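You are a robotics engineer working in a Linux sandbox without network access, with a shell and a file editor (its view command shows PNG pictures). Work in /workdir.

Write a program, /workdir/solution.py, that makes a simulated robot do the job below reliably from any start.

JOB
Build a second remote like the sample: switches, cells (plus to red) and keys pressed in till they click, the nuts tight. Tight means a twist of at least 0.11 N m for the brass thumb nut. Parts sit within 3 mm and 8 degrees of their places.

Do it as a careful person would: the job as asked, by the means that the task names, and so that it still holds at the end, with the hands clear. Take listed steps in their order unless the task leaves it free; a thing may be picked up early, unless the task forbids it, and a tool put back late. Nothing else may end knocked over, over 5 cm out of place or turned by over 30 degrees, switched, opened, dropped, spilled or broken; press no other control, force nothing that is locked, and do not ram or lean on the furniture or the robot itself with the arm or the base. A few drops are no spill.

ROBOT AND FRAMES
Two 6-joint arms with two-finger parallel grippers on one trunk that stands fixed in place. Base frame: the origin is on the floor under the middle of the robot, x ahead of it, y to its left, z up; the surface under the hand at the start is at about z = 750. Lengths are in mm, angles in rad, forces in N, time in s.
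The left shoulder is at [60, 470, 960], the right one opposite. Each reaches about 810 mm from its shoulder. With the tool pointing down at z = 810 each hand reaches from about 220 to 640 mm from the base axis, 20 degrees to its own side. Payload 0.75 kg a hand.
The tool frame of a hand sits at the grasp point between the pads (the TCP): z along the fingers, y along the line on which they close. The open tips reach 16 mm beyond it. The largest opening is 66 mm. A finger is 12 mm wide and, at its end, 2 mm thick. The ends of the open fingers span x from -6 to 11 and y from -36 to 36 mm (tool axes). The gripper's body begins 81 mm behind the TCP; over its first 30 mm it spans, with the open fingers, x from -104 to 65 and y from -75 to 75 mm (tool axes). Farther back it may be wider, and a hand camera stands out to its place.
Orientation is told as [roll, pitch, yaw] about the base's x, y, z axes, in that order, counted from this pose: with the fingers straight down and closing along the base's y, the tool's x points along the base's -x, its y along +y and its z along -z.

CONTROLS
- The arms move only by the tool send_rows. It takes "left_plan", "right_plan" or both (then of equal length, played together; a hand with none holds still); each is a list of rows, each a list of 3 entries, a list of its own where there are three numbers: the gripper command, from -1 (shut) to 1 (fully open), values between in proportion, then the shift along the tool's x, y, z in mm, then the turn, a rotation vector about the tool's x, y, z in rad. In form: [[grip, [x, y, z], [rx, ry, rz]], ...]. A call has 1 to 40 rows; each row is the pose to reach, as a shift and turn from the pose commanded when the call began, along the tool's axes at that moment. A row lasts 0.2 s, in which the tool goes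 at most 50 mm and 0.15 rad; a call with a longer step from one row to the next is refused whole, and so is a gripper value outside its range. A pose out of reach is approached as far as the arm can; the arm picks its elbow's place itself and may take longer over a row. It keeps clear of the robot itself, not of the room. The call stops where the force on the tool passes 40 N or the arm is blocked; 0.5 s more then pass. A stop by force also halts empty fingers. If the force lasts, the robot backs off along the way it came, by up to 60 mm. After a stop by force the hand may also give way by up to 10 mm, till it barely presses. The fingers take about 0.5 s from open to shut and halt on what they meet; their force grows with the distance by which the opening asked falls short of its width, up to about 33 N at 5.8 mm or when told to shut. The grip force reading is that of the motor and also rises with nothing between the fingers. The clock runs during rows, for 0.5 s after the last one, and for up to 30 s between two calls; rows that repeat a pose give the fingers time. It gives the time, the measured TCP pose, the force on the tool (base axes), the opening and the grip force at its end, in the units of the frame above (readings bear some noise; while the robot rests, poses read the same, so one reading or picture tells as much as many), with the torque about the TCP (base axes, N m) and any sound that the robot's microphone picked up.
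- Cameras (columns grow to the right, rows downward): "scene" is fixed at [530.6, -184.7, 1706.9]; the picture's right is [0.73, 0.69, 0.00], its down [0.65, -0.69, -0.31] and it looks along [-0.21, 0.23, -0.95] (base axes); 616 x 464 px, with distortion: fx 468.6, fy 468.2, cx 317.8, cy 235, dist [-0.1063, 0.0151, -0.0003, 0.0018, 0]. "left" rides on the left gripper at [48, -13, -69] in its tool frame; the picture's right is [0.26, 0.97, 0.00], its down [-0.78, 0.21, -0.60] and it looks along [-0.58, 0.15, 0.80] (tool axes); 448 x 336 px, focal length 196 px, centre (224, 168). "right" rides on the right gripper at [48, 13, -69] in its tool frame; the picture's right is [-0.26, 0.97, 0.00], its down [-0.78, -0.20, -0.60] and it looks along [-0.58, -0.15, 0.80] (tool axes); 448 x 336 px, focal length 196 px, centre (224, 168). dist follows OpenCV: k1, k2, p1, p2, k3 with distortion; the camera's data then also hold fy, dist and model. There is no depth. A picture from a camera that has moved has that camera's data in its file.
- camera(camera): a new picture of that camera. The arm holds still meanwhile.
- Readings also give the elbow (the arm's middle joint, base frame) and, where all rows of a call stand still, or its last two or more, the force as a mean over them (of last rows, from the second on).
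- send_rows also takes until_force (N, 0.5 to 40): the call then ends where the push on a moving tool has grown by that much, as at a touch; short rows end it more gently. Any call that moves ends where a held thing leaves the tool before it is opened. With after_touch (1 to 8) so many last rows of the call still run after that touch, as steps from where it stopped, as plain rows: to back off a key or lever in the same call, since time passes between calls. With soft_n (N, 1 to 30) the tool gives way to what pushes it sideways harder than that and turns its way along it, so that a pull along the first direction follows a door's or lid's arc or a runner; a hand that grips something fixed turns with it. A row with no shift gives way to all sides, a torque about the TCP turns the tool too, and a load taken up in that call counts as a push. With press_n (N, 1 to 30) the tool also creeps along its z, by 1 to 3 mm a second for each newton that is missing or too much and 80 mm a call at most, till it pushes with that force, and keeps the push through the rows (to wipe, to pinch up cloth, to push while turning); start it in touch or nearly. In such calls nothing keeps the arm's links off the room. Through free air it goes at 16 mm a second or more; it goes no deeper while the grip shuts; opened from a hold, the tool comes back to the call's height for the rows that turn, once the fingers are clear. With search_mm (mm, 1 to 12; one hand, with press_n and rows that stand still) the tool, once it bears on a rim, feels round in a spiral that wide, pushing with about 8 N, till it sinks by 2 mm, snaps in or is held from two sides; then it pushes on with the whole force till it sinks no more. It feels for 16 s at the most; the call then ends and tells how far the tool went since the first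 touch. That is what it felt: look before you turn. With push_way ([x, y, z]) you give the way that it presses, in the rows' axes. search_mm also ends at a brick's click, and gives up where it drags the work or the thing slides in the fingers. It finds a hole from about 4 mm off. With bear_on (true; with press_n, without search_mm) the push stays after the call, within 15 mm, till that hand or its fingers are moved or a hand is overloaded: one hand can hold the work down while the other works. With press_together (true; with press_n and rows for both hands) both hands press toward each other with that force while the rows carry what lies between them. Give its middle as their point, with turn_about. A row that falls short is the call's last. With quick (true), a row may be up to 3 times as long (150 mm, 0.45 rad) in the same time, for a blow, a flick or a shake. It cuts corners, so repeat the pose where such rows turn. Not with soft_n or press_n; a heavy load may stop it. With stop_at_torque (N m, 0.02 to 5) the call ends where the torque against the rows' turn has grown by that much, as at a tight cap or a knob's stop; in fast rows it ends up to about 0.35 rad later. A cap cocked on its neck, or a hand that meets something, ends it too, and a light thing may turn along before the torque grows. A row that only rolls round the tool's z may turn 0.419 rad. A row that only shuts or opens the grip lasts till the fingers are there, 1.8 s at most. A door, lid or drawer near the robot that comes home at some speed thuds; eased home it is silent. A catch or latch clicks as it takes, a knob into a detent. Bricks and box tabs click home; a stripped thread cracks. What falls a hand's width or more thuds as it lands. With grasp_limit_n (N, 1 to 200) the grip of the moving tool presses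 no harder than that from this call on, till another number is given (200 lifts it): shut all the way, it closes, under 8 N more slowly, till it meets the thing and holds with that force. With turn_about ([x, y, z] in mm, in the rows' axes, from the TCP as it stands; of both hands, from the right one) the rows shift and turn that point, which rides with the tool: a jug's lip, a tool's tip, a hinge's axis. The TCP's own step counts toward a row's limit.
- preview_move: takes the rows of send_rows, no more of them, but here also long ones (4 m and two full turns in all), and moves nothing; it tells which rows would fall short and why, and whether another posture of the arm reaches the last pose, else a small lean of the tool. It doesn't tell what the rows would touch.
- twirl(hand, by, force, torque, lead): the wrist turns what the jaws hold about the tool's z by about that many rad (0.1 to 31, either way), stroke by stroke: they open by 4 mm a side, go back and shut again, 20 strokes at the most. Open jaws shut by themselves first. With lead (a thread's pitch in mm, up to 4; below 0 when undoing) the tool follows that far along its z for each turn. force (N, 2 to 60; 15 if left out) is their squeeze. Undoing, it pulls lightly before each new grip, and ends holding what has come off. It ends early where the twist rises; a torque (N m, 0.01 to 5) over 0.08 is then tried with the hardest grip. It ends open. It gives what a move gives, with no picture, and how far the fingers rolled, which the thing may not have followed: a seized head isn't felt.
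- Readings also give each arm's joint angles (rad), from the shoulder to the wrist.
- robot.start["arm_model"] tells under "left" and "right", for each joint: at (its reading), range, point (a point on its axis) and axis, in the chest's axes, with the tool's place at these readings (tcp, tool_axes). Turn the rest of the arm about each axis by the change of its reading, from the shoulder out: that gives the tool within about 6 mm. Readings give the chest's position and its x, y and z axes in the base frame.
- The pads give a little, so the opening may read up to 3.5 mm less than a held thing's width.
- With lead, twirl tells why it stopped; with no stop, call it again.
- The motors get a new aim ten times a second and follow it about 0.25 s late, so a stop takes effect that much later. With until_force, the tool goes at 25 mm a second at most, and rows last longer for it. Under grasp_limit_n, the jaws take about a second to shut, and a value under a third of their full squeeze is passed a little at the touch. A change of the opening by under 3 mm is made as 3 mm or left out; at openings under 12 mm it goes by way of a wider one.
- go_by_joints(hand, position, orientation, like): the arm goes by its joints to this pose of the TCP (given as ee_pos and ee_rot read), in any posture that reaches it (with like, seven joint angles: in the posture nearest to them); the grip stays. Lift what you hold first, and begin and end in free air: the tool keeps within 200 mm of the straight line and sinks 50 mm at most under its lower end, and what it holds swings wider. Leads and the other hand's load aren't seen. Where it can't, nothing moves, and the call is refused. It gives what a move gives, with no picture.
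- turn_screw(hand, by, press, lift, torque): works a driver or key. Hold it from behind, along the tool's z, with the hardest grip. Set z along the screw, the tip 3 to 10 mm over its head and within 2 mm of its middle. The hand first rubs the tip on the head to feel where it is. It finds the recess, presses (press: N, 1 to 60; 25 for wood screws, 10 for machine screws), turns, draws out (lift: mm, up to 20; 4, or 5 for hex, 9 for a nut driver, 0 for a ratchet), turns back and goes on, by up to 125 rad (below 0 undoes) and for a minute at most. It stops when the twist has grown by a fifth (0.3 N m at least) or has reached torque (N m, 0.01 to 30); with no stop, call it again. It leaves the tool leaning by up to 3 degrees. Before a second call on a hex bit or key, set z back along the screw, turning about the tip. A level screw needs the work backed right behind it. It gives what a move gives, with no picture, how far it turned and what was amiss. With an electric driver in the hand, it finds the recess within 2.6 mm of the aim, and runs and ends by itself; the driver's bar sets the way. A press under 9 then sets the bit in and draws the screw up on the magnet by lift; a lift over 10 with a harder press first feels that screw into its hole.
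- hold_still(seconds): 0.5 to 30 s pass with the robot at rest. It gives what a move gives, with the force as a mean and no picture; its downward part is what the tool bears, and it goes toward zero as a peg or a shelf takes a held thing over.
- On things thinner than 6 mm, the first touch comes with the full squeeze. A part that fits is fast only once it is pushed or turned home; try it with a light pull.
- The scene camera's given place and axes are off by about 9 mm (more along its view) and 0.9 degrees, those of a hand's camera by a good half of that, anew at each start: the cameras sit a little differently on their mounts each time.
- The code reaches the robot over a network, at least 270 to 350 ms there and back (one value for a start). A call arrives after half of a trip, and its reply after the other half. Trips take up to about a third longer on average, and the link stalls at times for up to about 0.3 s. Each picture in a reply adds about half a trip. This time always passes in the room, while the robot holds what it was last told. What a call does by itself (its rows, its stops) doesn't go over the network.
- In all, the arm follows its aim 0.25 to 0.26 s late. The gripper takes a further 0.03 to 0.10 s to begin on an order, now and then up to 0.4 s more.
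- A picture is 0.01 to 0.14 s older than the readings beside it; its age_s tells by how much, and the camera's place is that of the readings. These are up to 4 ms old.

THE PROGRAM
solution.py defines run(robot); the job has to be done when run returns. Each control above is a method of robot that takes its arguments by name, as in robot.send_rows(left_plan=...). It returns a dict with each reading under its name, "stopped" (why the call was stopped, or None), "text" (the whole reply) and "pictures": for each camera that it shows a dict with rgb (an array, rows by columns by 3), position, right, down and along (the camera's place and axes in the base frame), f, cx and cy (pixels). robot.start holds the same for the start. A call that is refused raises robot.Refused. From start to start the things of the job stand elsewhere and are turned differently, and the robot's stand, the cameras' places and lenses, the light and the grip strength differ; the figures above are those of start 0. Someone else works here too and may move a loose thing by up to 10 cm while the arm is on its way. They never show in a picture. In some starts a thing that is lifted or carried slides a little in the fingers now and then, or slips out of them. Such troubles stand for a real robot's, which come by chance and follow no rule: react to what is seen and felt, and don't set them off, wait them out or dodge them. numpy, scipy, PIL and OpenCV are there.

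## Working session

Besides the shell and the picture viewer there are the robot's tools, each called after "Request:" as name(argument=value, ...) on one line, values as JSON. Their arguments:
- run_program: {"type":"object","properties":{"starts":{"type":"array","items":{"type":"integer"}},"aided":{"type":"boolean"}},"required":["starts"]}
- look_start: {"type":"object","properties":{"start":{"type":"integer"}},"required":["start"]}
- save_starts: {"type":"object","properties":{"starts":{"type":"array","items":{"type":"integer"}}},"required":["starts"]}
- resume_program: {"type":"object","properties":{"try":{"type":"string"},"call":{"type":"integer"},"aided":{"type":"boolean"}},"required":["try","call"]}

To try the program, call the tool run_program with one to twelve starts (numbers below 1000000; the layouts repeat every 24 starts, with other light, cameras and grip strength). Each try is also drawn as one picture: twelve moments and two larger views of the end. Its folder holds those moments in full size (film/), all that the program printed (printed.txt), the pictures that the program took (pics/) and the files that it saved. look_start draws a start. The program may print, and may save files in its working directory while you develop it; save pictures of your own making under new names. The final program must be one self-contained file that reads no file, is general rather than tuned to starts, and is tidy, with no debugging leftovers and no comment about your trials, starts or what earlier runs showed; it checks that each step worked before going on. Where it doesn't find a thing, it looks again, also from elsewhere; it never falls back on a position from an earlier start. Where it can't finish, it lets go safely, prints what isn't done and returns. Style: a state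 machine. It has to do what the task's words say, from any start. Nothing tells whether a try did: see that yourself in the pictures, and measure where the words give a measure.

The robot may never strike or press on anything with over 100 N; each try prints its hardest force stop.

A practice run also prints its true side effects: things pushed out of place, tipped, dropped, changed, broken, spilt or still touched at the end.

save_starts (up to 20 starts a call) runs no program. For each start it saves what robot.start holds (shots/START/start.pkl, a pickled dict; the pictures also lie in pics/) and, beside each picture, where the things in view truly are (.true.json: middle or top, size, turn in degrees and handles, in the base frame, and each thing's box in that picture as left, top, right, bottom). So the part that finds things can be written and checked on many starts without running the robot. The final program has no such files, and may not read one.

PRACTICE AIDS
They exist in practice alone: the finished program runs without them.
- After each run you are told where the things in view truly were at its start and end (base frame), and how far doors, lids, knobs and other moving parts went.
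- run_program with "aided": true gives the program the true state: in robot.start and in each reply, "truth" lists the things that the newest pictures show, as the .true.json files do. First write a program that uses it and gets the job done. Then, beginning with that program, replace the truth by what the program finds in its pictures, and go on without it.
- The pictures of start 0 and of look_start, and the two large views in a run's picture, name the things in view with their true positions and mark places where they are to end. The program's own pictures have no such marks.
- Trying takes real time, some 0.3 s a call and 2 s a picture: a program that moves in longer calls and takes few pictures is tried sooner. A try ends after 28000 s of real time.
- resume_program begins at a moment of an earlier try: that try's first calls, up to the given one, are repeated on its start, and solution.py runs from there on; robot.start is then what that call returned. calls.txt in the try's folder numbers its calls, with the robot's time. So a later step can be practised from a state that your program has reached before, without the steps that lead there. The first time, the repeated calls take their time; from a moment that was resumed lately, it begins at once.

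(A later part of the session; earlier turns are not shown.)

```bash
cd /workdir; cat src/30_view.py src/40_board.py
```

```text
# ---------------------------------------------------------------------------- pictures

# A finger is made of two convex pieces; y counts outward from half the opening.
FINGER = [np.array([(10.8, 0, 16), (-1.2, 0, 16), (8.8, 2.2, 16), (-1.2, 2.2, 16), (20.3, 5.5, -38.7),
                    (20.3, 24.6, -38.7), (-25, 7, -54), (-25, 26, -54)]),
          np.array([(x, y, z) for x, z in [(20.3, -38.7), (25.3, -44), (27.7, -48.5), (27.2, -52), (25, -55.3),
                                           (19.5, -64), (-25, -54), (-25, -81)] for y in (1.6 - .1 * z, 28)])]
# The straight stretches of its outline: from, to, and a point inside the finger.
FINGER_EDGES = np.array([[(8.9, 3.0, 14), (14.8, 14.5, -14), (5, 3, 0)],
                         [(8.4, 0, 16.1), (1.2, 0, 16), (5, 3, 0)],
                         [(-2.2, .3, 13), (-18, 4.8, -32), (5, 3, 0)]])


def on_finger(points, side, opening):
    return (points + Y * opening / 2) * [1, side, 1]


def blurred(image, width):
    return cv2.GaussianBlur(image, (0, 0), width)


def specks(image):
    return blurred(image, .9) - blurred(image, 3.)


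def picture_pose(picture):
    axes = np.c_[picture["right"], picture["down"], picture["along"]]
    return frame(picture["position"], Rotation.from_matrix(axes).as_matrix())


class View:
    """A picture, with the pose of its camera."""

    def __init__(self, picture, pose):
        self.rgb = picture["rgb"].astype(np.float32)
        self.focal = np.array([picture["f"], picture.get("fy", picture["f"])])
        self.centre = np.array([picture["cx"], picture["cy"]])
        self.lens = picture.get("dist")
        self.pose = pose
        self.free = np.ones(self.rgb.shape[:2], np.uint8)
        self.white = np.full(3, np.percentile(self.rgb, 85), np.float32)
        self.layers = {}

    @property
    def position(self):
        return self.pose[:3, 3]

    def project(self, points):
        local = (points - self.position) @ self.pose[:3, :3]
        flat = local[..., :2] / np.maximum(local[..., 2:], 1.)
        if self.lens is not None:
            square = np.minimum((flat ** 2).sum(-1, keepdims=True), 1.5)
            flat = flat * (1 + self.lens[0] * square + self.lens[1] * square ** 2)
        return flat * self.focal + self.centre

    def ground(self, pixels, height):
        """Where the rays through these pixels meet a level plane."""
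        rays = np.c_[(pixels - self.centre) / self.focal, np.ones(len(pixels))] @ self.pose[:3, :3].T
        return self.position + rays * (height - self.position[2]) / np.minimum(rays[:, 2:], -1e-3)

    def slopes(self, points, normals, pivot):
        """By how many px the points move along their normals for a step about the pivot."""
        local = (points - self.position) @ self.pose[:3, :3]
        across = np.c_[normals, -(normals * local[:, :2]).sum(1) / local[:, 2]] / local[:, 2:]
        shift = self.focal[0] * across @ self.pose[:3, :3].T
        return np.c_[shift, np.cross(points - pivot, shift)]

    def sample(self, image, pixels, border=cv2.BORDER_REPLICATE):
        if not pixels.size:
            return np.zeros(pixels.shape[:-1] + image.shape[2:], image.dtype)
        flat = np.clip(pixels.reshape(-1, 2) - .5, -9, 9999).astype(np.float32)
        rows = np.resize(flat, (len(flat) // 1024 + 1, min(1024, len(flat)), 2))
        values = cv2.remap(image, rows, None, cv2.INTER_LINEAR, borderMode=border)
        return values.reshape((-1,) + image.shape[2:])[:len(flat)].reshape(pixels.shape[:-1] + image.shape[2:])

    def shows(self, pixels):
        return self.sample(self.free, pixels, cv2.BORDER_CONSTANT) > 0

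    def cover(self, corners, margin=3):
        """Marks the pixels behind a convex piece as hidden."""
        hull = np.int32(cv2.convexHull(np.float32(np.clip(self.project(corners), -4000, 4000))))
        cv2.fillConvexPoly(self.free, hull, 0)
        cv2.polylines(self.free, [hull], True, 0, 2 * margin)

    def layer(self, name):
        """A picture in which things of one kind stand out; a clear edge is a step of about 1."""
        if name not in self.layers:
            red, green, blue = np.moveaxis(self.rgb / self.white, -1, 0)
            grey = (red + green + blue) / 3
            self.layers[name] = {
                "light": lambda: 1.5 * np.minimum(blue, 1.1),
                "shade": lambda: np.log(grey + .05),
                "dark": lambda: -1.8 * np.sqrt(grey + .01),
                "pale green": lambda: 4 * (green - blue) / (grey + .2),
                "not green": lambda: 4 * (blue - green) / (grey + .2),
                "green": lambda: 2.5 * (green - red) / (grey + .3),
                "red": lambda: 1.5 * (red - green) / (grey + .3),
                "blue": lambda: 3 * (blue - green) / (grey + .3),
                "yellow": lambda: 1.5 * (red - blue) / (grey + .3),
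                "rivet": lambda: 4 * specks(self.layer("shade")) * np.clip(5 * (.7 - blurred(grey, 3)), 0, 1),
                "button": lambda: 6 * specks(self.layer("red")),
            }[name]()
        return self.layers[name]

    def gradient(self, name, blur):
        """The layer's slopes as step heights, with none along the board's rim and the fingers."""
        if (name, blur) not in self.layers:
            image = blurred(self.layer(name), blur) * np.float32(2.5 * np.hypot(blur, .9))
            keep = cv2.erode(self.free, np.ones((3, 3)))
            if name == "dark":
                keep = keep & ~self.rim(int(2 * blur + 3))
            self.layers[name, blur] = np.dstack(np.gradient(image)[::-1]) * keep[..., None]
        return self.layers[name, blur]

    def rim(self, width):
        """The pixels on the board's rim."""
        drawn = np.zeros_like(self.free)
        for side in np.split(RIM_POINTS, np.flatnonzero(np.diff(RIM_NORMALS, axis=0).any(1)) + 1):
            ahead = side[(side - self.position) @ self.pose[:3, 2] > 30]
            cv2.polylines(drawn, [np.int32(8 * self.project(ahead) - 4)], False, 1, width, shift=3)
        return drawn

    def profiles(self, layer, pixels, normals, reach, length=1.5):
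        """The layer across edges, in half-pixel steps to 4 px beyond the reach."""
        across = np.arange(-2 * reach - 8, 2 * reach + 9) / 2
        along = np.multiply.outer(np.ones(len(pixels)) * length, [-1, -.5, 0, .5, 1])
        tangents = normals[:, ::-1] * [1, -1]
        places = (pixels[:, None, None] + across[:, None] * normals[:, None, None]
                  + along[:, :, None, None] * tangents[:, None, None])
        values = self.sample(self.layer(layer), places).mean(1)
        values = cv2.GaussianBlur(values, (5, 1), .8) if len(values) else values
        return lambda shift: values[:, 8 + shift:values.shape[1] - 8 + shift]

    def peaks(self, response, pixels, normals, reach):
        """The offset (px) and the height of the best peak of each response within its reach."""
        middle = response.shape[1] // 2
        across = (np.arange(response.shape[1]) - middle) / 2
        score = response * np.exp(-.5 * (across / np.reshape(reach, (-1, 1))) ** 2)
        crest = (response[:, 1:-1] >= response[:, :-2]) & (response[:, 1:-1] > response[:, 2:])
        crest &= np.abs(across[1:-1]) <= np.reshape(reach, (-1, 1))
        best, rows = np.argmax(score[:, 1:-1] * crest, 1), np.arange(len(response))
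        before, top, after = (response[rows, best + k] for k in range(3))
        offsets = across[best + 1] + np.clip((after - before) / (4 * (2 * top - before - after) + 1e-9), -.25, .25)
        return offsets, top * crest[rows, best] * self.shows(pixels + offsets[:, None] * normals)

    def normals(self, points, tangents, outward):
        """The pixels of points on edges, the edges' normals there and their px per mm outward."""
        pixels = self.project(points)
        normals = unit(self.project(points + tangents) - pixels)[:, ::-1] * [1, -1]
        scale = ((self.project(points + outward) - pixels) * normals).sum(1)
        return pixels, normals * np.sign(scale)[:, None], np.abs(scale)

    def outline(self, corners, spacing=3.):
        """Points along the outline of a convex piece, and the outward normals in the picture."""
        pixels = self.project(corners)
        order = cv2.convexHull(np.float32(pixels), returnPoints=False)[:, 0]
        sides = pixels[np.roll(order, -1)] - pixels[order]
        lengths = np.minimum(np.linalg.norm(sides, axis=1), 900)
        ends = np.cumsum(lengths)
        marks = np.arange(spacing / 2, ends[-1], spacing)
        side = np.searchsorted(ends, marks)
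        share = 1 - (ends[side] - marks) / lengths[side]
        points = corners[order][side] + share[:, None] * (corners[np.roll(order, -1)] - corners[order])[side]
        return points, unit(sides)[side][:, ::-1] * [1, -1]


def fit_mount(mount, shots):
    """The camera's pose on the hand, from the fingers' outlines in pictures with their openings."""
    shares = np.linspace(0, 1, 14)[:, None, None]
    best_count, best_mount = 0, mount
    for first in [(0, 0, 0), (6, 0, 0), (-6, 0, 0), (0, 6, 0), (0, -6, 0), (0, 0, 6), (0, 0, -6)]:
        pose = shifted(mount, first)
        for reach in (24, 12, 6, 3, 2):
            found = []
            for (view, opening), side in itertools.product(shots, (-1, 1)):
                start, end, core = np.moveaxis(on_finger(FINGER_EDGES, side, opening), 1, 0)
                points = (start + shares * (end - start)).reshape(-1, 3)
                tangents, inward = np.tile(unit(end - start), (14, 1)), np.tile(core, (14, 1)) - points
                view.pose = pose
                pixels, normals, _ = view.normals(points, tangents, -unit(inward))
                at = view.profiles("light", pixels, normals, reach)
                response = (at(2) - at(-2)) * (at(-6) < .6) * (np.abs(at(7) - at(5)) < .12)
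                offsets, heights = view.peaks(response, pixels, normals, reach)
                found.append(np.c_[-view.slopes(points, normals, pose[:3, 3]), offsets, heights][heights > .2])
            found = np.vstack(found)
            weights = np.minimum(found[:, 7], .6) / len(shots)
            step, _ = robust_solve(found[:, :6], found[:, 6], weights, spread(5, .01), step_between(pose, mount),
                                   np.geomspace(reach, max(.4, reach / 5), 6))
            pose = stepped(pose, step)
        count = (np.abs(found[:, 6] - found[:, :6] @ step) < .5).sum()
        if count > best_count:
            best_count, best_mount = count, pose
    if best_count < 30 * len(shots):
        raise Setback("the fingers' outlines are not clear")
    return best_mount


# ---------------------------------------------------------------------------- the board and the case

BOARD = np.array([105.5, 420.])                 # half the board's width and length
SHEET = np.array([104.2, 418.7])                # the same for the light sheet on it
TABLE = -9.                                     # the table's top
GRID_X = -83.8 + 19.72 * np.arange(10)
GRID_Y = np.array([-397.9, -378.3, -358.8, -338.7, -319.1, -298.5, -278.7, -259.1, -238.9, -219.4, -199.6,
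                   -179.0, -159.4, -139.3, -119.8, -100.1, -79.4, -59.7, -40.0, -20.1, -.4, 20.3, 40.0, 59.5,
                   79.6, 99.3, 119.8, 139.8, 159.4, 179.4, 198.9, 218.6, 239.5, 259.2, 278.9, 298.6, 318.3,
                   339.3, 358.9, 378.3, 398.2])


def with_normals(*groups):
    return (np.vstack([points for points, _ in groups]),
            np.vstack([np.tile(normal, (len(points), 1)) for points, normal in groups]))


GRID_POINTS, GRID_NORMALS = with_normals((box(GRID_X, np.arange(-395, 400, 10), [0]), X),
                                         (box(np.arange(-90, 100, 10), GRID_Y, [0]), Y))
RIM_POINTS, RIM_NORMALS = with_normals(
    *[(box([side * SHEET[0]], np.linspace(-416, 416, 140), [0]), side * X) for side in (-1, 1)],
    *[(box(np.linspace(-102, 102, 52), [side * SHEET[1]], [0]), side * Y) for side in (-1, 1)])

# The case, in its own frame: the cell holders lie on its -x side, with their red ends toward -y.
CASE_BASE = box((-55, 55), (-91.9, 91.9), (3.4, 8))
CASE_LABELS = [(box((-45, -33), (y - 2, y + 2), [23.3]), colour)
               for y, colour in [(62.6, "blue"), (5.25, "red"), (-5.25, "blue"), (-62.6, "red")]]
CASE_WALLS = [box((x - 1.85, x + 1.85), (y - 23, y + 23), (12.8, 15.4)) for x in (-48, -30) for y in (-34, 34)]
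HOLDER_X, HOLDER_Y = -39., (34., -34.)
PLATE_X, POST_Y = 16., (77., -77.)
SOCKET_X, SOCKET_Y = (32.75, -.75), (51., 17., -17., -51.)
CASE_FLOOR, SOCKET_RIM, POST_TOP, STUD_TOP = 9.5, 15.4, 28.5, 44.5


class Case:
    """Where a case stands, and the covariance of its x, y and turn."""

    def __init__(self, pose):
        self.pose, self.doubt = pose, np.zeros((3, 3))
        self.unsettle(1)

    def unsettle(self, shift):
        """Allows for its having been pushed about that far."""
        self.doubt = self.doubt + np.diag([shift, shift, shift / 100]) ** 2


def oblong_pattern(half, cell):
    """Weights that favour a filled oblong with nothing like it round about."""
    inner = np.full(np.int32(half * 2 / cell) - 8, .15, np.float32)
    return np.pad(np.pad(inner, 4, constant_values=1), 4, constant_values=-1.3)


def locate_board(picture):
    """The board's middle and turn in the base frame, from the scene camera."""
    view = View(picture, picture_pose(picture))
    red, green, blue = np.moveaxis(view.rgb + 10, -1, 0)
    pale = np.clip(blue / np.percentile(blue, 97), 0, 1) * np.clip(blue / red, 0, 1) ** 2
    cell, height, best = 4., 750 - TABLE, (-np.inf, None)
    across, along = np.meshgrid(np.arange(-450, 450, cell), np.arange(-900, 900, cell), indexing="ij")
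    pattern = oblong_pattern(BOARD, cell)
    for turn in np.radians(np.arange(-20, 21)):
        board = frame([400, 120, height], spin(turn * Z))
        pixels = view.project(carry(board, np.stack([across, along, 0 * along], -1)))
        level = (view.sample(pale, pixels) - .45) * view.shows(pixels)
        _, score, _, (column, row) = cv2.minMaxLoc(cv2.filter2D(np.clip(level, -.2, .2), -1, pattern))
        if score > best[0]:
            middle = carry(board, [[across[row, column], along[row, column], 0]])[0]
            best = score, np.r_[middle, turn]
    if best[0] < 250:
        raise Setback("the scene camera does not show the board")
    return best[1]


def balance(view):
    """Takes the board's colour in this picture for white."""
    pixels = view.project(GRID_POINTS)
    colours = view.sample(view.rgb, pixels[view.shows(pixels)])
    colours = colours[(colours[:, 2] > .8 * colours[:, :2].max(1)) & (colours[:, 2] > 70)]
    if len(colours) > 20:
        view.white = np.median(colours[colours[:, 2] >= np.percentile(colours[:, 2], 40)], 0)
        view.layers.clear()
    return len(colours) > 20


def board_marks(view, pivot, doubt):
    """Rows of slopes, offset and weight for the grid lines and the rim that a picture shows."""
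    rows = []
    for points, outward, is_grid in ((GRID_POINTS, GRID_NORMALS, True), (RIM_POINTS, RIM_NORMALS, False)):
        seen = view.shows(view.project(points)) & ((points - view.position) @ view.pose[:3, 2] > 30)
        points, outward = points[seen], outward[seen]
        pixels, normals, scale = view.normals(points, np.cross(outward, Z), outward)
        slopes = -view.slopes(points, normals, pivot)
        reach = np.clip(3 * np.sqrt((slopes @ doubt * slopes).sum(1)), 2, 60)
        use = (scale > .45) & (reach < 9 * scale) if is_grid else scale > .25
        if not use.any():
            continue
        points, pixels, normals, slopes, reach = (a[use] for a in (points, pixels, normals, slopes, reach))
        length = 3 * np.linalg.norm(view.project(points + np.cross(outward[use], Z)) - pixels, axis=1)
        at = view.profiles("shade" if is_grid else "light", pixels, normals, int(reach.max() + 1), length)
        if is_grid:
            dip = (at(-5) + at(5)) / 2 - at(0)
            response = dip / .02 * (np.abs(at(-5) - at(5)) < .05) * (at(0) > -.7) * (dip < .15)
        else:
            tint = view.profiles("yellow", pixels, normals, int(reach.max() + 1), length)(-7)
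            response = (at(-2) - at(2)) / .35 * (at(-7) > .75) * (at(7) < .65 * at(-7)) * (np.abs(tint) < .12)
        offsets, heights = view.peaks(response, pixels, normals, reach)
        rows.append(np.c_[slopes, offsets, np.minimum(heights, 1.5) * (.5 if is_grid else .25)][heights > .3])
    return np.vstack(rows + [np.zeros((0, 8))])


def case_marks(view, case, pivot, margin):
    """The same for the case's outline, labels and holder walls, with the slopes for its own step."""
    rows = []
    pieces = [(CASE_BASE, "pale green", 3.)] + [(*label, 1.5) for label in CASE_LABELS]
    for corners, layer, spacing in pieces + [(wall, "not green", 4.) for wall in CASE_WALLS]:
        corners = carry(case, corners)
        if ((corners - view.position) @ view.pose[:3, 2]).min() < 15:
            continue
        points, normals = view.outline(corners, spacing)
        pixels = view.project(points)
        use = view.shows(pixels) & (np.linalg.norm(points - view.position, axis=1) < 320)
        points, pixels, normals = points[use], pixels[use], normals[use]
        reach = np.clip(margin * view.focal[0] / ((points - view.position) @ view.pose[:3, 2]), 2, 36)
        at = view.profiles(layer, pixels, normals, int(reach.max(initial=0) + 1))
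        offsets, heights = view.peaks(at(-2) - at(2), pixels, normals, reach)
        rows.append(np.c_[-view.slopes(points, normals, pivot), view.slopes(points, normals, case[:3, 3])[:, [0, 1, 5]],
                          offsets, .5 * np.minimum(heights, .6)][heights > .2])
    return np.vstack(rows + [np.zeros((0, 11))])


def place_camera(view, mount, tool, doubt, case, first):
    """Fits the tool's pose, and the case's place with it, to a picture.

    Returns the step from the expected tool pose and that of the case (x, y, turn) as one
    vector, its covariance, and how many marks agree on the board and on the case.
    """
    prior = block_diag(doubt, case.doubt if case else np.eye(3))
    total, covariance, agreeing = np.r_[first, 0, 0, 0], prior, (0, 0)
    for _ in range(8):
        pose = stepped(tool, total[:6])
        view.pose = pose @ mount
        rows = np.insert(board_marks(view, pose[:3, 3], covariance[:6, :6]), [6] * 3, 0, 1)
        if case:
            margin = 2 * np.sqrt(np.diag(covariance)[[0, 1, 6, 7]].sum())
            rows = np.vstack([rows, case_marks(view, level_stepped(case.pose, total[6:]), pose[:3, 3], margin)])
        if len(rows) < 12:
            break
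        widest = max(1.5 * np.percentile(np.abs(rows[:, 9]), 85), 1.)
        step, fitted = robust_solve(rows[:, :9], rows[:, 9], rows[:, 10], prior, -total,
                                    np.geomspace(widest, max(.4, widest / 8), 6))
        total = total + step
        fits, on_case = np.abs(rows[:, 9] - rows[:, :9] @ step) < .6, rows[:, 6:9].any(1)
        agreeing = (fits & ~on_case).sum(), (fits & on_case).sum()
        settled = np.abs(rows[:, :9] @ step).max() < .4
        covariance = 4 * fitted + (0 if settled else .12) * covariance
        if settled:
            break
    view.pose = stepped(tool, total[:6]) @ mount
    return total, np.linalg.inv(np.linalg.inv(covariance) + np.linalg.inv(prior)), agreeing


def level_stepped(pose, step):
    return stepped(pose, np.r_[step[:2], 0, 0, 0, step[2]])
```

```bash
cd /workdir; cat src/50_parts.py src/60_hand.py
```

```text
# ---------------------------------------------------------------------------- the parts' shapes

SIGHTS = unit(box(*[np.arange(-7, 8)] * 3) + 1e-6)


class Shape:
    """A part made of prisms, in its own frame: x runs along it and z is up once it is fitted.

    It keeps points on its edges, each with the edge's direction and the normals of the two faces
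    that meet there. Marks are (place, normal, layer); rests are the axes that may point up.
    """

    def __init__(self, name, prisms, rests, marks=(), spacing=4.):
        self.name, self.marks = name, marks
        self.pieces, edges = [], []
        for index, (profile, axis, low, high) in enumerate(prisms):
            normal, sides = np.eye(3)[axis], np.delete(np.eye(3), axis, 0)
            ring = np.array(profile, float) @ sides
            runs = np.roll(ring, -1, 0) - ring
            faces = unit(np.cross(runs, np.cross(*sides)))
            self.pieces.append(np.vstack([ring + low * normal, ring + high * normal]))
            for corner, run, face, last_face in zip(ring, runs, faces, np.roll(faces, 1, 0)):
                for start, span, normals in [(corner + low * normal, run, (face, -normal)),
                                             (corner + high * normal, run, (face, normal)),
                                             (corner + low * normal, (high - low) * normal, (face, last_face))]:
                    count = max(1, round(np.linalg.norm(span) / spacing))
                    edges += [np.r_[start + span * (k + .5) / count, unit(np.cross(*normals)), *normals, index]
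                              for k in range(count)]
        edges = np.array(edges, np.float32)
        self.points, self.tangents, self.front, self.back = np.split(edges[:, :12], 4, 1)
        self.piece_of = edges[:, 12]
        self.corners = np.vstack(self.pieces)
        self.radius = np.linalg.norm(self.corners, axis=1).max()
        self.girth = 4 * self.radius / spacing     # about how many points lie on the outline
        self.rests = np.array([Rotation.align_vectors([Z], [up])[0].as_matrix() for up in rests])
        self.bare = np.ones((len(SIGHTS), len(edges)), bool)     # for each line of sight: not backed by another piece
        for index, corners in enumerate(self.pieces if len(prisms) > 1 else []):
            planes = ConvexHull(corners).equations
            heights, slants = self.points @ planes[:, :3].T + planes[:, 3] - .2, (SIGHTS @ planes[:, :3].T)[:, None] + 1e-9
            enter = np.where(slants < 0, -heights / slants, -np.inf).max(-1)
            leave = np.where(slants > 0, -heights / slants, np.inf).min(-1)
            self.bare &= (enter > leave) | (self.piece_of == index)


def oblong(x, y):
    return [(-x, -y), (x, -y), (x, y), (-x, y)]


def circle(radius):
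    return drum(radius, 0, 0, 16)[:16, :2]


SWITCH = Shape("switch", [(oblong(14, 5), 2, -8, 8)], [Z, Y, X, -Z],
               [(np.array([x, 5. * side, 5]), side * Y, "rivet") for x in (-10.5, 10.5) for side in (-1, 1)]
               + [(np.array([0, 0, 9.2]), Z, "button")])
KEY = Shape("key", [([(-25, -3.5), (25, -3.5), (25, 8.4), (21, 8.5), (0, 5), (-21, 8.5), (-25, 8.4)], 1, -8, 8),
                    (oblong(21.3, 5.3), 2, -8.5, -3.5)], [Z, Y, -Z], spacing=5.)
NUT = Shape("nut", [(circle(10.1), 2, -2, 7), (circle(6.1), 2, -7, -2)], [Z, Y, -Z], spacing=5.)
CELL = Shape("cell", [(circle(7.1), 0, -24.7, 24.7)], [Z], spacing=8.)
PLATE = Shape("plate", [(oblong(86, 28), 2, -2.5, 2.5)], [Z], spacing=8.)
STICK_TOP = 9.                                  # the plate lies on two sticks
KEY_COLOURS = ("blue", "red", "green", "black")
LAYERS = {"blue": "blue", "red": "red", "green": "green", "black": "dark", "orange": "yellow", "brass": "yellow",
          "pale green": "pale green"}          # in which layer a thing of each colour stands out


def terrain(points):
    """The height of the board or the table under these points."""
    return np.where((np.abs(points[..., :2]) < BOARD - 1).all(-1), 0., TABLE)


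def dropped(shape, poses, ground=terrain):
    """The poses, lowered or raised till the shape touches the ground."""
    points = carry(poses, np.vstack([shape.corners, shape.points]))
    return shifted(poses, (ground(points) - points[..., 2]).max(-1)[..., None] * Z)


# ---------------------------------------------------------------------------- matching shapes to pictures

def facing(shape, view, poses):
    """Which edge points are on the outline (+-1, by the face in view), and how clearly on a crease."""
    eye = ((view.position - poses[:, :3, 3])[:, None] @ poses[:, :3, :3])[:, 0].astype(np.float32)
    front = eye @ shape.front.T - (shape.points * shape.front).sum(1)
    back = eye @ shape.back.T - (shape.points * shape.back).sum(1)
    crease = np.clip(4 * np.minimum(front, back) / np.linalg.norm(eye, axis=1, keepdims=True) - .5, 0, 1)
    bare = shape.bare[np.rint(7 * eye / np.abs(eye).max(1, keepdims=True) + 7).astype(int) @ [225, 15, 1]]
    return ((front > 0).astype(np.float32) - (back > 0)) * bare, crease * bare


def marks_seen(shape, view, poses):
    """For each mark: its places at these poses, whether the camera can see it there, its layer."""
    for place, normal, layer in shape.marks:
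        points = carry(poses, [place])[:, 0]
        towards = (unit(view.position - points) * (poses[:, :3, :3] @ normal)).sum(1)
        yield points, towards > (.15 if layer == "rivet" else -.25), layer


def likeness(shape, layer, view, poses, blur=.8):
    """How well a picture shows the shape at each pose: about 0 for not at all, about 1 for well."""
    local = (inverse(view.pose) @ poses).astype(np.float32)
    x, y, depth = np.moveaxis(local[:, :3, :3] @ shape.points.T + local[:, :3, 3:], 1, 0)
    run_x, run_y, run_depth = np.moveaxis(local[:, :3, :3] @ shape.tangents.T, 1, 0)
    x, y = x / np.maximum(depth, 1), y / np.maximum(depth, 1)
    run_x, run_y = run_x - x * run_depth, run_y - y * run_depth
    length = np.hypot(run_x, run_y) + 1e-6
    pixels = np.stack([x, y], -1) * np.float32(view.focal) + np.float32(view.centre)
    gradient = view.sample(view.gradient(layer, blur), pixels, cv2.BORDER_CONSTANT)
    across = (gradient[..., 0] * run_y - gradient[..., 1] * run_x) / length
    along = np.abs(gradient[..., 0] * run_x + gradient[..., 1] * run_y) / length
    outline, crease = facing(shape, view, poses)
    step = across * outline
    weight = np.minimum(length, 1) * np.abs(outline)
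    total = weight.sum(1)
    if layer == "dark":
        step = np.maximum(step, np.abs(across) * np.where(outline == 0, 1, .3))
        weight += .6 * np.minimum(length, 1) * crease
    step = np.maximum(step - .7 * along, 0)
    score = 1.3 * (weight * step / (step + .2)).sum(1) / (.7 * total + .3 * shape.girth)
    for points, seen, mark in marks_seen(shape, view, poses):
        pixels = view.project(points)
        strength = np.clip(view.sample(view.layer(mark), pixels), 0, 1) * view.shows(pixels)
        score += seen * (strength - .15) * (.2 if mark == "rivet" else .3)
    return score


def edge_marks(shape, layer, view, pose, reach):
    """Rows of slopes, offset and weight for what a picture shows of the shape near a pose."""
    outline, crease = (flags[0] for flags in facing(shape, view, pose[None]))
    points, tangents = carry(pose, shape.points), shape.tangents @ pose[:3, :3].T
    pixels = view.project(points)
    runs = view.project(points + tangents) - pixels
    crease = (crease > .5) & (layer == "dark")
    use = ((outline != 0) | crease) & view.shows(pixels)
    if layer == "dark":
        use &= view.sample(view.rim(5), pixels) == 0
    normals = (unit(runs)[:, ::-1] * [-1, 1] * np.where(outline == 0, 1, outline)[:, None])[use]
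    points, pixels, crease = points[use], pixels[use], crease[use, None]
    at = view.profiles(layer, pixels, normals, reach)
    step = at(-2) - at(2)
    if layer == "dark":
        step = np.maximum(step * ~crease, np.abs(step) * np.where(crease, .7, .3))
    offsets, heights = view.peaks(step, pixels, normals, reach)
    rows = [np.c_[view.slopes(points, normals, pose[:3, 3]), offsets, heights / (heights + .3)][heights > .04]]
    for point, seen, mark in marks_seen(shape, view, pose[None]):
        if seen[0]:
            points, normals = np.repeat(point, 2, 0), np.eye(2)
            pixels = view.project(points)
            offsets, heights = view.peaks(view.profiles(mark, pixels, normals, reach)(0), pixels, normals, reach)
            weights = np.minimum(heights, 1) * (4 if mark == "rivet" else 1)
            rows.append(np.c_[view.slopes(points, normals, pose[:3, 3]), offsets, weights][heights > .15])
    return np.vstack(rows)


def polish(shape, layer, views, pose, doubt, reaches=(3, 2, 2)):
    """Fits a pose to the edges in the pictures, within its doubt."""
    first = pose
    for reach in reaches:
        rows = np.vstack([edge_marks(shape, layer, view, pose, reach) for view in views])
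        step, _ = robust_solve(rows[:, :6], rows[:, 6], .5 * rows[:, 7], doubt, step_between(pose, first),
                               np.geomspace(reach, max(.6, reach / 4), 4))
        pose = stepped(pose, step)
    return pose


def level_doubt(shift, turn):
    return spread([shift, shift, .1], [.002, .002, turn])


def laid_flat(shape, pose):
    """The nearest pose in which the shape lies flat on the board, the table or the plate's sticks."""
    up = pose[2, :3]
    if shape in (NUT, CELL):
        axis = Z if shape is NUT else X
        rest = np.sign(up @ axis) * axis if abs(up @ axis) > .7 else unit(up - (up @ axis) * axis)
    else:
        rest = np.round(up / np.abs(up).max() * .5001)
    for _ in range(3):
        pose = frame(pose[:3, 3], spin(np.cross(pose[:3, :3] @ rest, Z)) @ pose[:3, :3])
    foot = carry(pose, shape.corners)[:, 2].min()
    level = STICK_TOP if shape is PLATE and foot > STICK_TOP / 2 else terrain(pose[:3, 3])
    return shifted(pose, (level - foot) * Z)


def at_rim(shape, place, margin):
    """Whether the shape could lean on the board's rim from near this place."""
    return abs((np.abs(place[:2]) - BOARD).max()) < shape.radius + margin and shape is not PLATE


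def settle_pose(shape, layer, views, pose, anywhere=False):
    """Polishes a pose as lying flat and, where it could lean, freely. Gives the better one and its likeness."""
    fits = []
    if anywhere or at_rim(shape, pose[:3, 3], 0):
        pose = polish(shape, layer, views, pose, spread(2, .12))
        sunk = abs(dropped(shape, pose)[2, 3] - pose[2, 3]) > 2.5 and not anywhere
        fits.append((pose, mean_likeness(shape, layer, views, pose[None])[0] - .06 - .1 * sunk))
    pose = polish(shape, layer, views, laid_flat(shape, pose), level_doubt(2, .1))
    return max(fits + [(pose, mean_likeness(shape, layer, views, pose[None])[0])], key=lambda fit: fit[1])


def mean_likeness(shape, layer, views, poses, blur=.8):
    return np.mean([likeness(shape, layer, view, poses, blur) for view in views], 0)


def match(shape, layer, views, place, span=9., ground=terrain):
    """The best pose of a shape that lies within a span of a place, and its likeness."""
    chance, anywhere = np.random.default_rng(0), ground is not terrain
    turns = spin(np.arange(0, 2 * np.pi, min(.3, 5 / shape.radius))[:, None] * Z)
    spots = np.r_[place[:2], 0] + box(*[np.arange(-span, span + 1, max(3, span / 4))] * 2, [0])
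    groups = [dropped(shape, frame(spots[:, None], turns @ rest).reshape(-1, 4, 4), ground) for rest in shape.rests]
    if shape is PLATE:
        groups.append(shifted(groups[0], STICK_TOP * Z))
    if anywhere or at_rim(shape, place, span):
        count = 4000
        spots = np.r_[place[:2], 0] + chance.uniform(-span, span, (count, 3))
        groups.append(dropped(shape, frame(spots, Rotation.random(count, chance).as_matrix()), ground))
    seeds = []
    for poses in groups:
        scores = mean_likeness(shape, layer, views[:4], poses, 1.6)
        for _ in range(3 if poses is not groups[-1] else 12):
            seeds.append(poses[np.argmax(scores)])
            alike = (poses[:, :3, :3] * seeds[-1][:3, :3]).sum((1, 2)) > 2.6
            scores[alike & (np.linalg.norm(poses[:, :3, 3] - seeds[-1][:3, 3], axis=1) < 5)] = -1
    poses = np.array(seeds)
    for size, blur in ((1.6, 1.6), (1.1, 1.6), (.8, .8), (.5, .8)):
        steps = chance.normal(0, size, (len(poses), 50, 6)) * (np.arange(50) > 0)[:, None]
        tries = frame(poses[:, None, :3, 3] + steps[..., :3],
                      spin(steps[..., 3:] * 1.4 / shape.radius) @ poses[:, None, :3, :3])
        scores = mean_likeness(shape, layer, views, tries.reshape(-1, 4, 4), blur).reshape(len(poses), -1)
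        poses = tries[np.arange(len(poses)), scores.argmax(1)]
    fits = [settle_pose(shape, layer, views, pose, anywhere) for pose in poses[np.argsort(-scores.max(1))[:4]]]
    best = max(fits, key=lambda fit: fit[1])[0]
    rolls = [best @ frame(axes=spin(X * np.pi / 2 * k)) for k in (1, 2, 3)] if shape in (SWITCH, KEY, NUT) else []
    fits += [settle_pose(shape, layer, views, pose, anywhere) for pose in rolls]
    return max(fits, key=lambda fit: fit[1])


def views_of(views, place, radius, most=6):
    """The nearest pictures that show all round a place, from spots that differ."""
    ring = place + drum(radius, 0, 0, 8)[:8]
    chosen = []
    for view in sorted(views, key=lambda view: np.linalg.norm(view.position - place)):
        way = view.position - place
        if (np.linalg.norm(way) < 330 and way[2] > .5 * np.linalg.norm(way) and len(chosen) < most
                and view.shows(view.project(ring)).mean() > .7
                and all(np.linalg.norm(view.position - other.position) > 15 for other in chosen)):
            chosen.append(view)
    return chosen


def fit_held(shape, layer, view, tool, held):
    """How a part lies in the fingers, allowing for its having slid between them."""
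    to_board = np.kron(np.eye(2), tool[:3, :3])
    kept = polish(shape, layer, [view], tool @ held, to_board @ spread([.7, .3, .5], [.01, .012, .012]) @ to_board.T)
    steps = np.insert(box(np.arange(-9, 9.1, 1.5), np.arange(-4, 8.1, 2), np.arange(-.45, .46, .09)), [1, 2, 3], 0, 1)
    poses = tool @ frame(held[:3, 3] + steps[:, :3], spin(steps[:, 3:]) @ held[:3, :3])
    scores = likeness(shape, layer, view, poses, 1.6) - np.abs(steps) @ [.01, 0, .015, 0, .2, 0]
    slid = polish(shape, layer, [view], poses[scores.argmax()],
                  to_board @ spread([1.5, .3, 1.5], [.01, .06, .02]) @ to_board.T, (4, 3, 2))
    gain = np.diff(likeness(shape, layer, view, np.array([kept, slid])))[0]
    return inverse(tool) @ (slid if gain > .15 else kept)


def plus_first(views, pose, before):
    """A cell's pose with its x axis toward the plus end."""
    return pose if pose[:3, 0] @ before[:3, 0] > 0 else pose @ frame(axes=spin(np.pi * Z))


# ---------------------------------------------------------------------------- room to move

HAND_BODY = np.vstack([box(np.linspace(-104, 65, 9), np.linspace(-75, 75, 8), [-81]), box((36, 60), (-20, 0, 20), [-62]),
                       box((-25, 0, 28), (-55, -30, 30, 55), [-48])])
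FINGER_POINTS = np.array([(-1.2 - .35 * back + share * (12 + .53 * back), side * (.1 * back + outer * (2.2 + .31 * back)),
                           16 - back) for side in (-1, 1) for back in (0, 4, 9, 15, 22, 30, 40, 52)
                          for share in (0, .33, .67, 1) for outer in (0, 1)])
FINGER_SPREAD = np.repeat([-Y / 2, Y / 2], len(FINGER_POINTS) // 2, 0)
CLUTTER = 35.                                   # the height allowed for whatever lies well off the board
# The robot keeps these balls of the hand (middle, radius) off its stand and off the arm's foot.
HAND_BALLS = np.array([(-99, 0, -114, 41), (2, 41, -84, 55), (2, -41, -84, 55), (64, 0, -79, 24), (2, 36, -44, 51),
                       (2, -36, -44, 51), (2, 36, 2, 33), (2, -36, 2, 33), (0, 0, -165, 60)], float)
STAND_EDGE, STAND_TOP, FOOT_RADIUS = 166., 830., 84.


class Relief:
    """The height of the table and of all that stands on it, in cells of 1 mm."""
    CORNER = np.array([-330, -640])

    def __init__(self, pieces):
        cells = np.moveaxis(np.indices(-2 * self.CORNER), 0, -1) + self.CORNER
        self.height = terrain(cells).astype(np.float32)
        self.height[(cells[..., 0] > BOARD[0] + 55) | (np.abs(cells[..., 1]) > BOARD[1] + 55)] = CLUTTER
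        self.height[cells[..., 0] < -BOARD[0] - 55] = TABLE
        for corners in sorted(pieces, key=lambda corners: corners[:, 2].max()):
            hull = cv2.convexHull(np.int32(8 * (corners[:, :2] - self.CORNER))[:, ::-1].copy())
            cv2.fillConvexPoly(self.height, hull, float(corners[:, 2].max()), shift=3)
        self.widened = {}

    def under(self, points):
        return points[..., 2] - self.gaps(points, 0)

    def gaps(self, points, margin):
        """How high the points are over everything within a margin of them."""
        if margin not in self.widened:
            disc = cv2.getStructuringElement(cv2.MORPH_ELLIPSE, (2 * margin + 1, 2 * margin + 1))
            self.widened[margin] = cv2.dilate(self.height, disc)
        cells = np.clip(np.rint(points[..., :2]).astype(int) - self.CORNER, 0, -2 * self.CORNER - 1)
        return points[..., 2] - self.widened[margin][cells[..., 0], cells[..., 1]]

    def room(self, tools, opening, margin=1):
        """By how much the hand could sink from these poses before it is too near to something."""
        fingers = FINGER_POINTS + np.multiply.outer(opening, FINGER_SPREAD)
        return np.minimum(self.gaps(carry(tools, fingers), margin).min(-1) - 1,
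                          self.gaps(carry(tools, HAND_BODY), 11 + margin).min(-1) - 7)


# ---------------------------------------------------------------------------- a hand with its camera

def tool_axes(yaw, lean):
    """Pointing down, with the camera's side raised by the lean and the whole turned by the yaw."""
    return spin(np.multiply.outer(yaw, Z)) @ spin(np.multiply.outer(lean, Y)) @ POINT_DOWN


class Hand(Arm):
    """An arm that knows from its camera's pictures where it is on the board."""
    LEVEL_VIEW = .64                            # the lean at which the camera looks straight down

    def __init__(self, robot, name, board):
        super().__init__(robot, name)
        self.calibration = Calibration(self.side, board, [15, 25, 3, .025])
        self.read_mount = inverse(chain(self.side, self.joints)[2]) @ picture_pose(robot.start["pictures"][name])
        self.load = np.zeros((0, 3))            # the corners of the part that it holds, in the tool frame

    def leeway(self, tools):
        """How much nearer the hand may come to the robot's stand and to its own arm's foot."""
        x, y, z = np.moveaxis(carry(self.calibration.board @ tools, HAND_BALLS[:, :3]), -1, 0)
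        stand = np.hypot(np.maximum(x - STAND_EDGE, 0), np.maximum(z - STAND_TOP, 0))
        foot = np.hypot(x - shoulder(self.side)[0], y - shoulder(self.side)[1]) - FOOT_RADIUS
        return (np.minimum(stand, foot) - HAND_BALLS[:, 3]).min(-1)

    def strain(self, tools):
        """A cost for coming near the joints' limits or the robot; infinite if out of reach."""
        joints = self.calibration.rough_joints(tools)
        spare = np.minimum(np.minimum(joints - JOINT_LOW, JOINT_HIGH - joints).min(-1), self.leeway(tools) / 60)
        return np.where(spare > 0, np.maximum(.8 - 4 * spare, 0) + .02 * np.abs(joints[..., 5]), np.inf)

    def reaches(self, tools):
        return np.isfinite(self.strain(tools))

    def travel(self, goal, relief, grip=None, headroom=18.):
        """Goes to a pose by turning the joints evenly, rising over what is in the way."""
        start = self.tool
        tools = np.array([self.calibration.tool(joints)
                          for joints in np.linspace(self.joints, self.calibration.joints(goal), 40)])
        room = relief.room(tools, max(self.grip, grip or 0), 10)
        if len(self.load):
            room = np.minimum(room, relief.gaps(carry(tools, self.load), 10).min(-1))
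        level = (tools[:, 2, 3] + headroom - room)[room < headroom].max(initial=-np.inf)
        tools[:, 2, 3] = np.maximum(tools[:, 2, 3], level)
        tools[1:-1, :3, 3] += np.outer(np.maximum(10 - self.leeway(tools[1:-1]), 0), [1.3, 0, .7])
        steps = np.array([step_between(*pair) for pair in zip(tools, tools[1:])])
        progress = np.cumsum(np.maximum(np.linalg.norm(steps[:, :3], axis=1) / 40,
                                        np.linalg.norm(steps[:, 3:], axis=1) / .12))
        path = [self.calibration.joints(tool) for tool in tools[1:][np.diff(np.ceil(progress), append=1e9) > 0]]
        if level > start[2, 3] + 2:
            rise = self.line(start, tools[0], 25)
            path = rise + rise[-1:] + path
        if level > goal[2, 3] + 2:
            path += path[-1:] + self.line(tools[-1], goal, 20)
        self.follow(path, grip)

    def snap(self):
        reply = self.robot.camera(camera=self.name)
        picture = reply["pictures"][self.name]
        self.heard += str(reply.get("heard", ""))
        self.joints = joints_at(self.side, picture_pose(picture) @ inverse(self.read_mount))
        return picture, self.joints, self.grip if not len(self.load) else self.opening

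    def blinkered(self, picture, pose, opening):
        """A view in which what the fingers hide is marked."""
        view = View(picture, self.mount)
        for piece, side in itertools.product(FINGER, (-1, 1)):
            view.cover(on_finger(piece, side, opening))
        view.pose = pose
        return view

    def place(self, shot, case=None, firsts=(np.zeros(6),)):
        """Turns a picture into a view with a true pose, and learns from it about the arm and the case."""
        picture, joints, opening = shot
        tool, doubt = self.calibration.expect(joints)
        view = self.blinkered(picture, tool @ self.mount, opening)
        free = view.free.copy()
        if len(self.load):
            view.cover(carry(tool, self.load), 6)
        balance(view)
        step, covariance, agreeing = max((place_camera(view, self.mount, tool, doubt, case, first) for first in firsts),
                                         key=lambda fit: sum(fit[2]))
        view.board_marks, view.case_marks = agreeing
        if sum(agreeing) >= 40:
            self.calibration.learn(step[:6], covariance[:6, :6])
        if view.case_marks >= 25:
            case.pose, case.doubt = level_stepped(case.pose, step[6:]), covariance[6:, 6:]
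            case.unsettle(.6)
        view.pose, view.free = self.calibration.tool(joints) @ self.mount, free
        balance(view)
        return view

    def look(self, case=None):
        return self.place(self.snap(), case)

    def camera_at(self, places, axes):
        """The tool poses that put the camera at these places."""
        return frame(places - axes @ self.mount[:3, 3], axes)

    def effort(self, tools):
        """A measure of how far the joints have to turn to these poses; infinite if out of reach."""
        turns = np.abs(self.calibration.rough_joints(tools) - self.joints) * [2, 2, 2, 1, 1, .6]
        return np.where(self.reaches(tools), turns.max(-1), np.inf)

    def sees(self, tools, points):
        """For each tool pose, which of the points the camera shows clear of the open fingers."""
        view = self.blinkered(self.robot.start["pictures"][self.name], np.eye(4), WIDEST)
        view.free = cv2.erode(view.free, np.ones((25, 25)), borderValue=0)
        return view.shows(view.project(carry(inverse(tools @ self.mount), points)))

    def vantage(self, place, relief, taken=(), distance=125.):
        """A pose that shows a place from near by and from another side than the views taken."""
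        axes = tool_axes(*box(np.arange(-3, 3.1, .25), (-.75, -.5, -.25, 0, .25), [0]).T[:2])
        ways = axes @ self.mount[:3, :3] @ unit(np.array([0, -.42, 1]))
        tools = self.camera_at(place - distance * ways, axes)
        tools = shifted(tools, np.maximum(12 - relief.room(tools, WIDEST, 10), 0)[:, None] * -ways / -ways[:, 2:])
        apart = [np.linalg.norm(ways - unit(place - view.position), axis=1) for view in taken]
        cost = (.4 * self.effort(tools) - 3 * np.min([np.full(len(ways), .7)] + apart, 0)
                + np.linalg.norm((tools @ self.mount)[:, :3, 3] - place, axis=1) / 50 + 4 * np.maximum(ways[:, 2] + .75, 0))
        if not np.isfinite(cost.min()):
            raise Setback(f"the {self.name} hand cannot get a view of the place")
        return tools[cost.argmin()]

    def calibrate(self, relief):
        """Finds the camera's place on the hand and the hand's place over its own end of the board."""
        shots = []
        for along, opening in ((345, 66), (290, 50), (220, 36), (160, 66), (110, 24)):
            leans = np.tile(self.LEVEL_VIEW - np.arange(4) * .1, 2)
            yaws = np.repeat([0, np.pi], 4) - .21 * self.side
            tools = self.camera_at(np.c_[-50 * np.cos(yaws), np.full(8, along * self.side), np.full(8, 205)],
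                                   tool_axes(yaws, leans))
            effort = self.effort(tools) - 20 * leans
            if np.isfinite(effort.min()):
                self.travel(tools[effort.argmin()], relief, opening, 40)
                shots.append(self.snap())
        self.mount = fit_mount(self.mount, [(View(picture, self.mount), opening) for picture, _, opening in shots])
        firsts = np.pad(box(np.arange(-50, 51, 20), np.arange(-50, 51, 20), [0]), ((0, 0), (0, 3)))
        return [self.place(shots[0], None, firsts)] + [self.place(shot) for shot in shots[1:]]

    def park(self, relief):
        """Draws back to its own side, out of the other arm's way."""
        joints = np.array([0, -.1, 1.55, 0, 1.7, 0])
        self.travel(self.calibration.tool(joints), relief, headroom=40)


def survey_plan(hands, spots, wanted, height, chance):
    """For each hand, tool poses from which every spot is seen that many times."""
    low, high = spots.min(0) - 20, spots.max(0) + 20
    places = np.c_[chance.uniform(low[:2], high[:2], (2500, 2)), np.full(2500, height)]
    axes = tool_axes(chance.uniform(-np.pi, np.pi, 2500), chance.uniform(-.1, .6, 2500))
    options = [(hand, tools[hand.reaches(tools)]) for hand in hands for tools in [hand.camera_at(places, axes)]]
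    owners = np.concatenate([[hand.name] * len(tools) for hand, tools in options])
    tools = np.concatenate([tools for _, tools in options])
    cameras = np.concatenate([(tools @ hand.mount)[:, :3, 3] for hand, tools in options])
    seen = np.concatenate([hand.sees(tools, spots) for hand, tools in options])
    seen &= np.linalg.norm(cameras[:, None] - spots, axis=-1) < 1.28 * height
    need, chosen = np.full(len(spots), float(wanted)), []
    while (gain := seen @ np.maximum(need, 0) ** 2).max() > .012 * len(spots):
        chosen.append(gain.argmax())
        need -= seen[chosen[-1]]
        seen[np.linalg.norm(cameras - cameras[chosen[-1]], axis=1) < 30] = False
    return {hand: tools[chosen][owners[chosen] == hand.name] for hand in hands}
```

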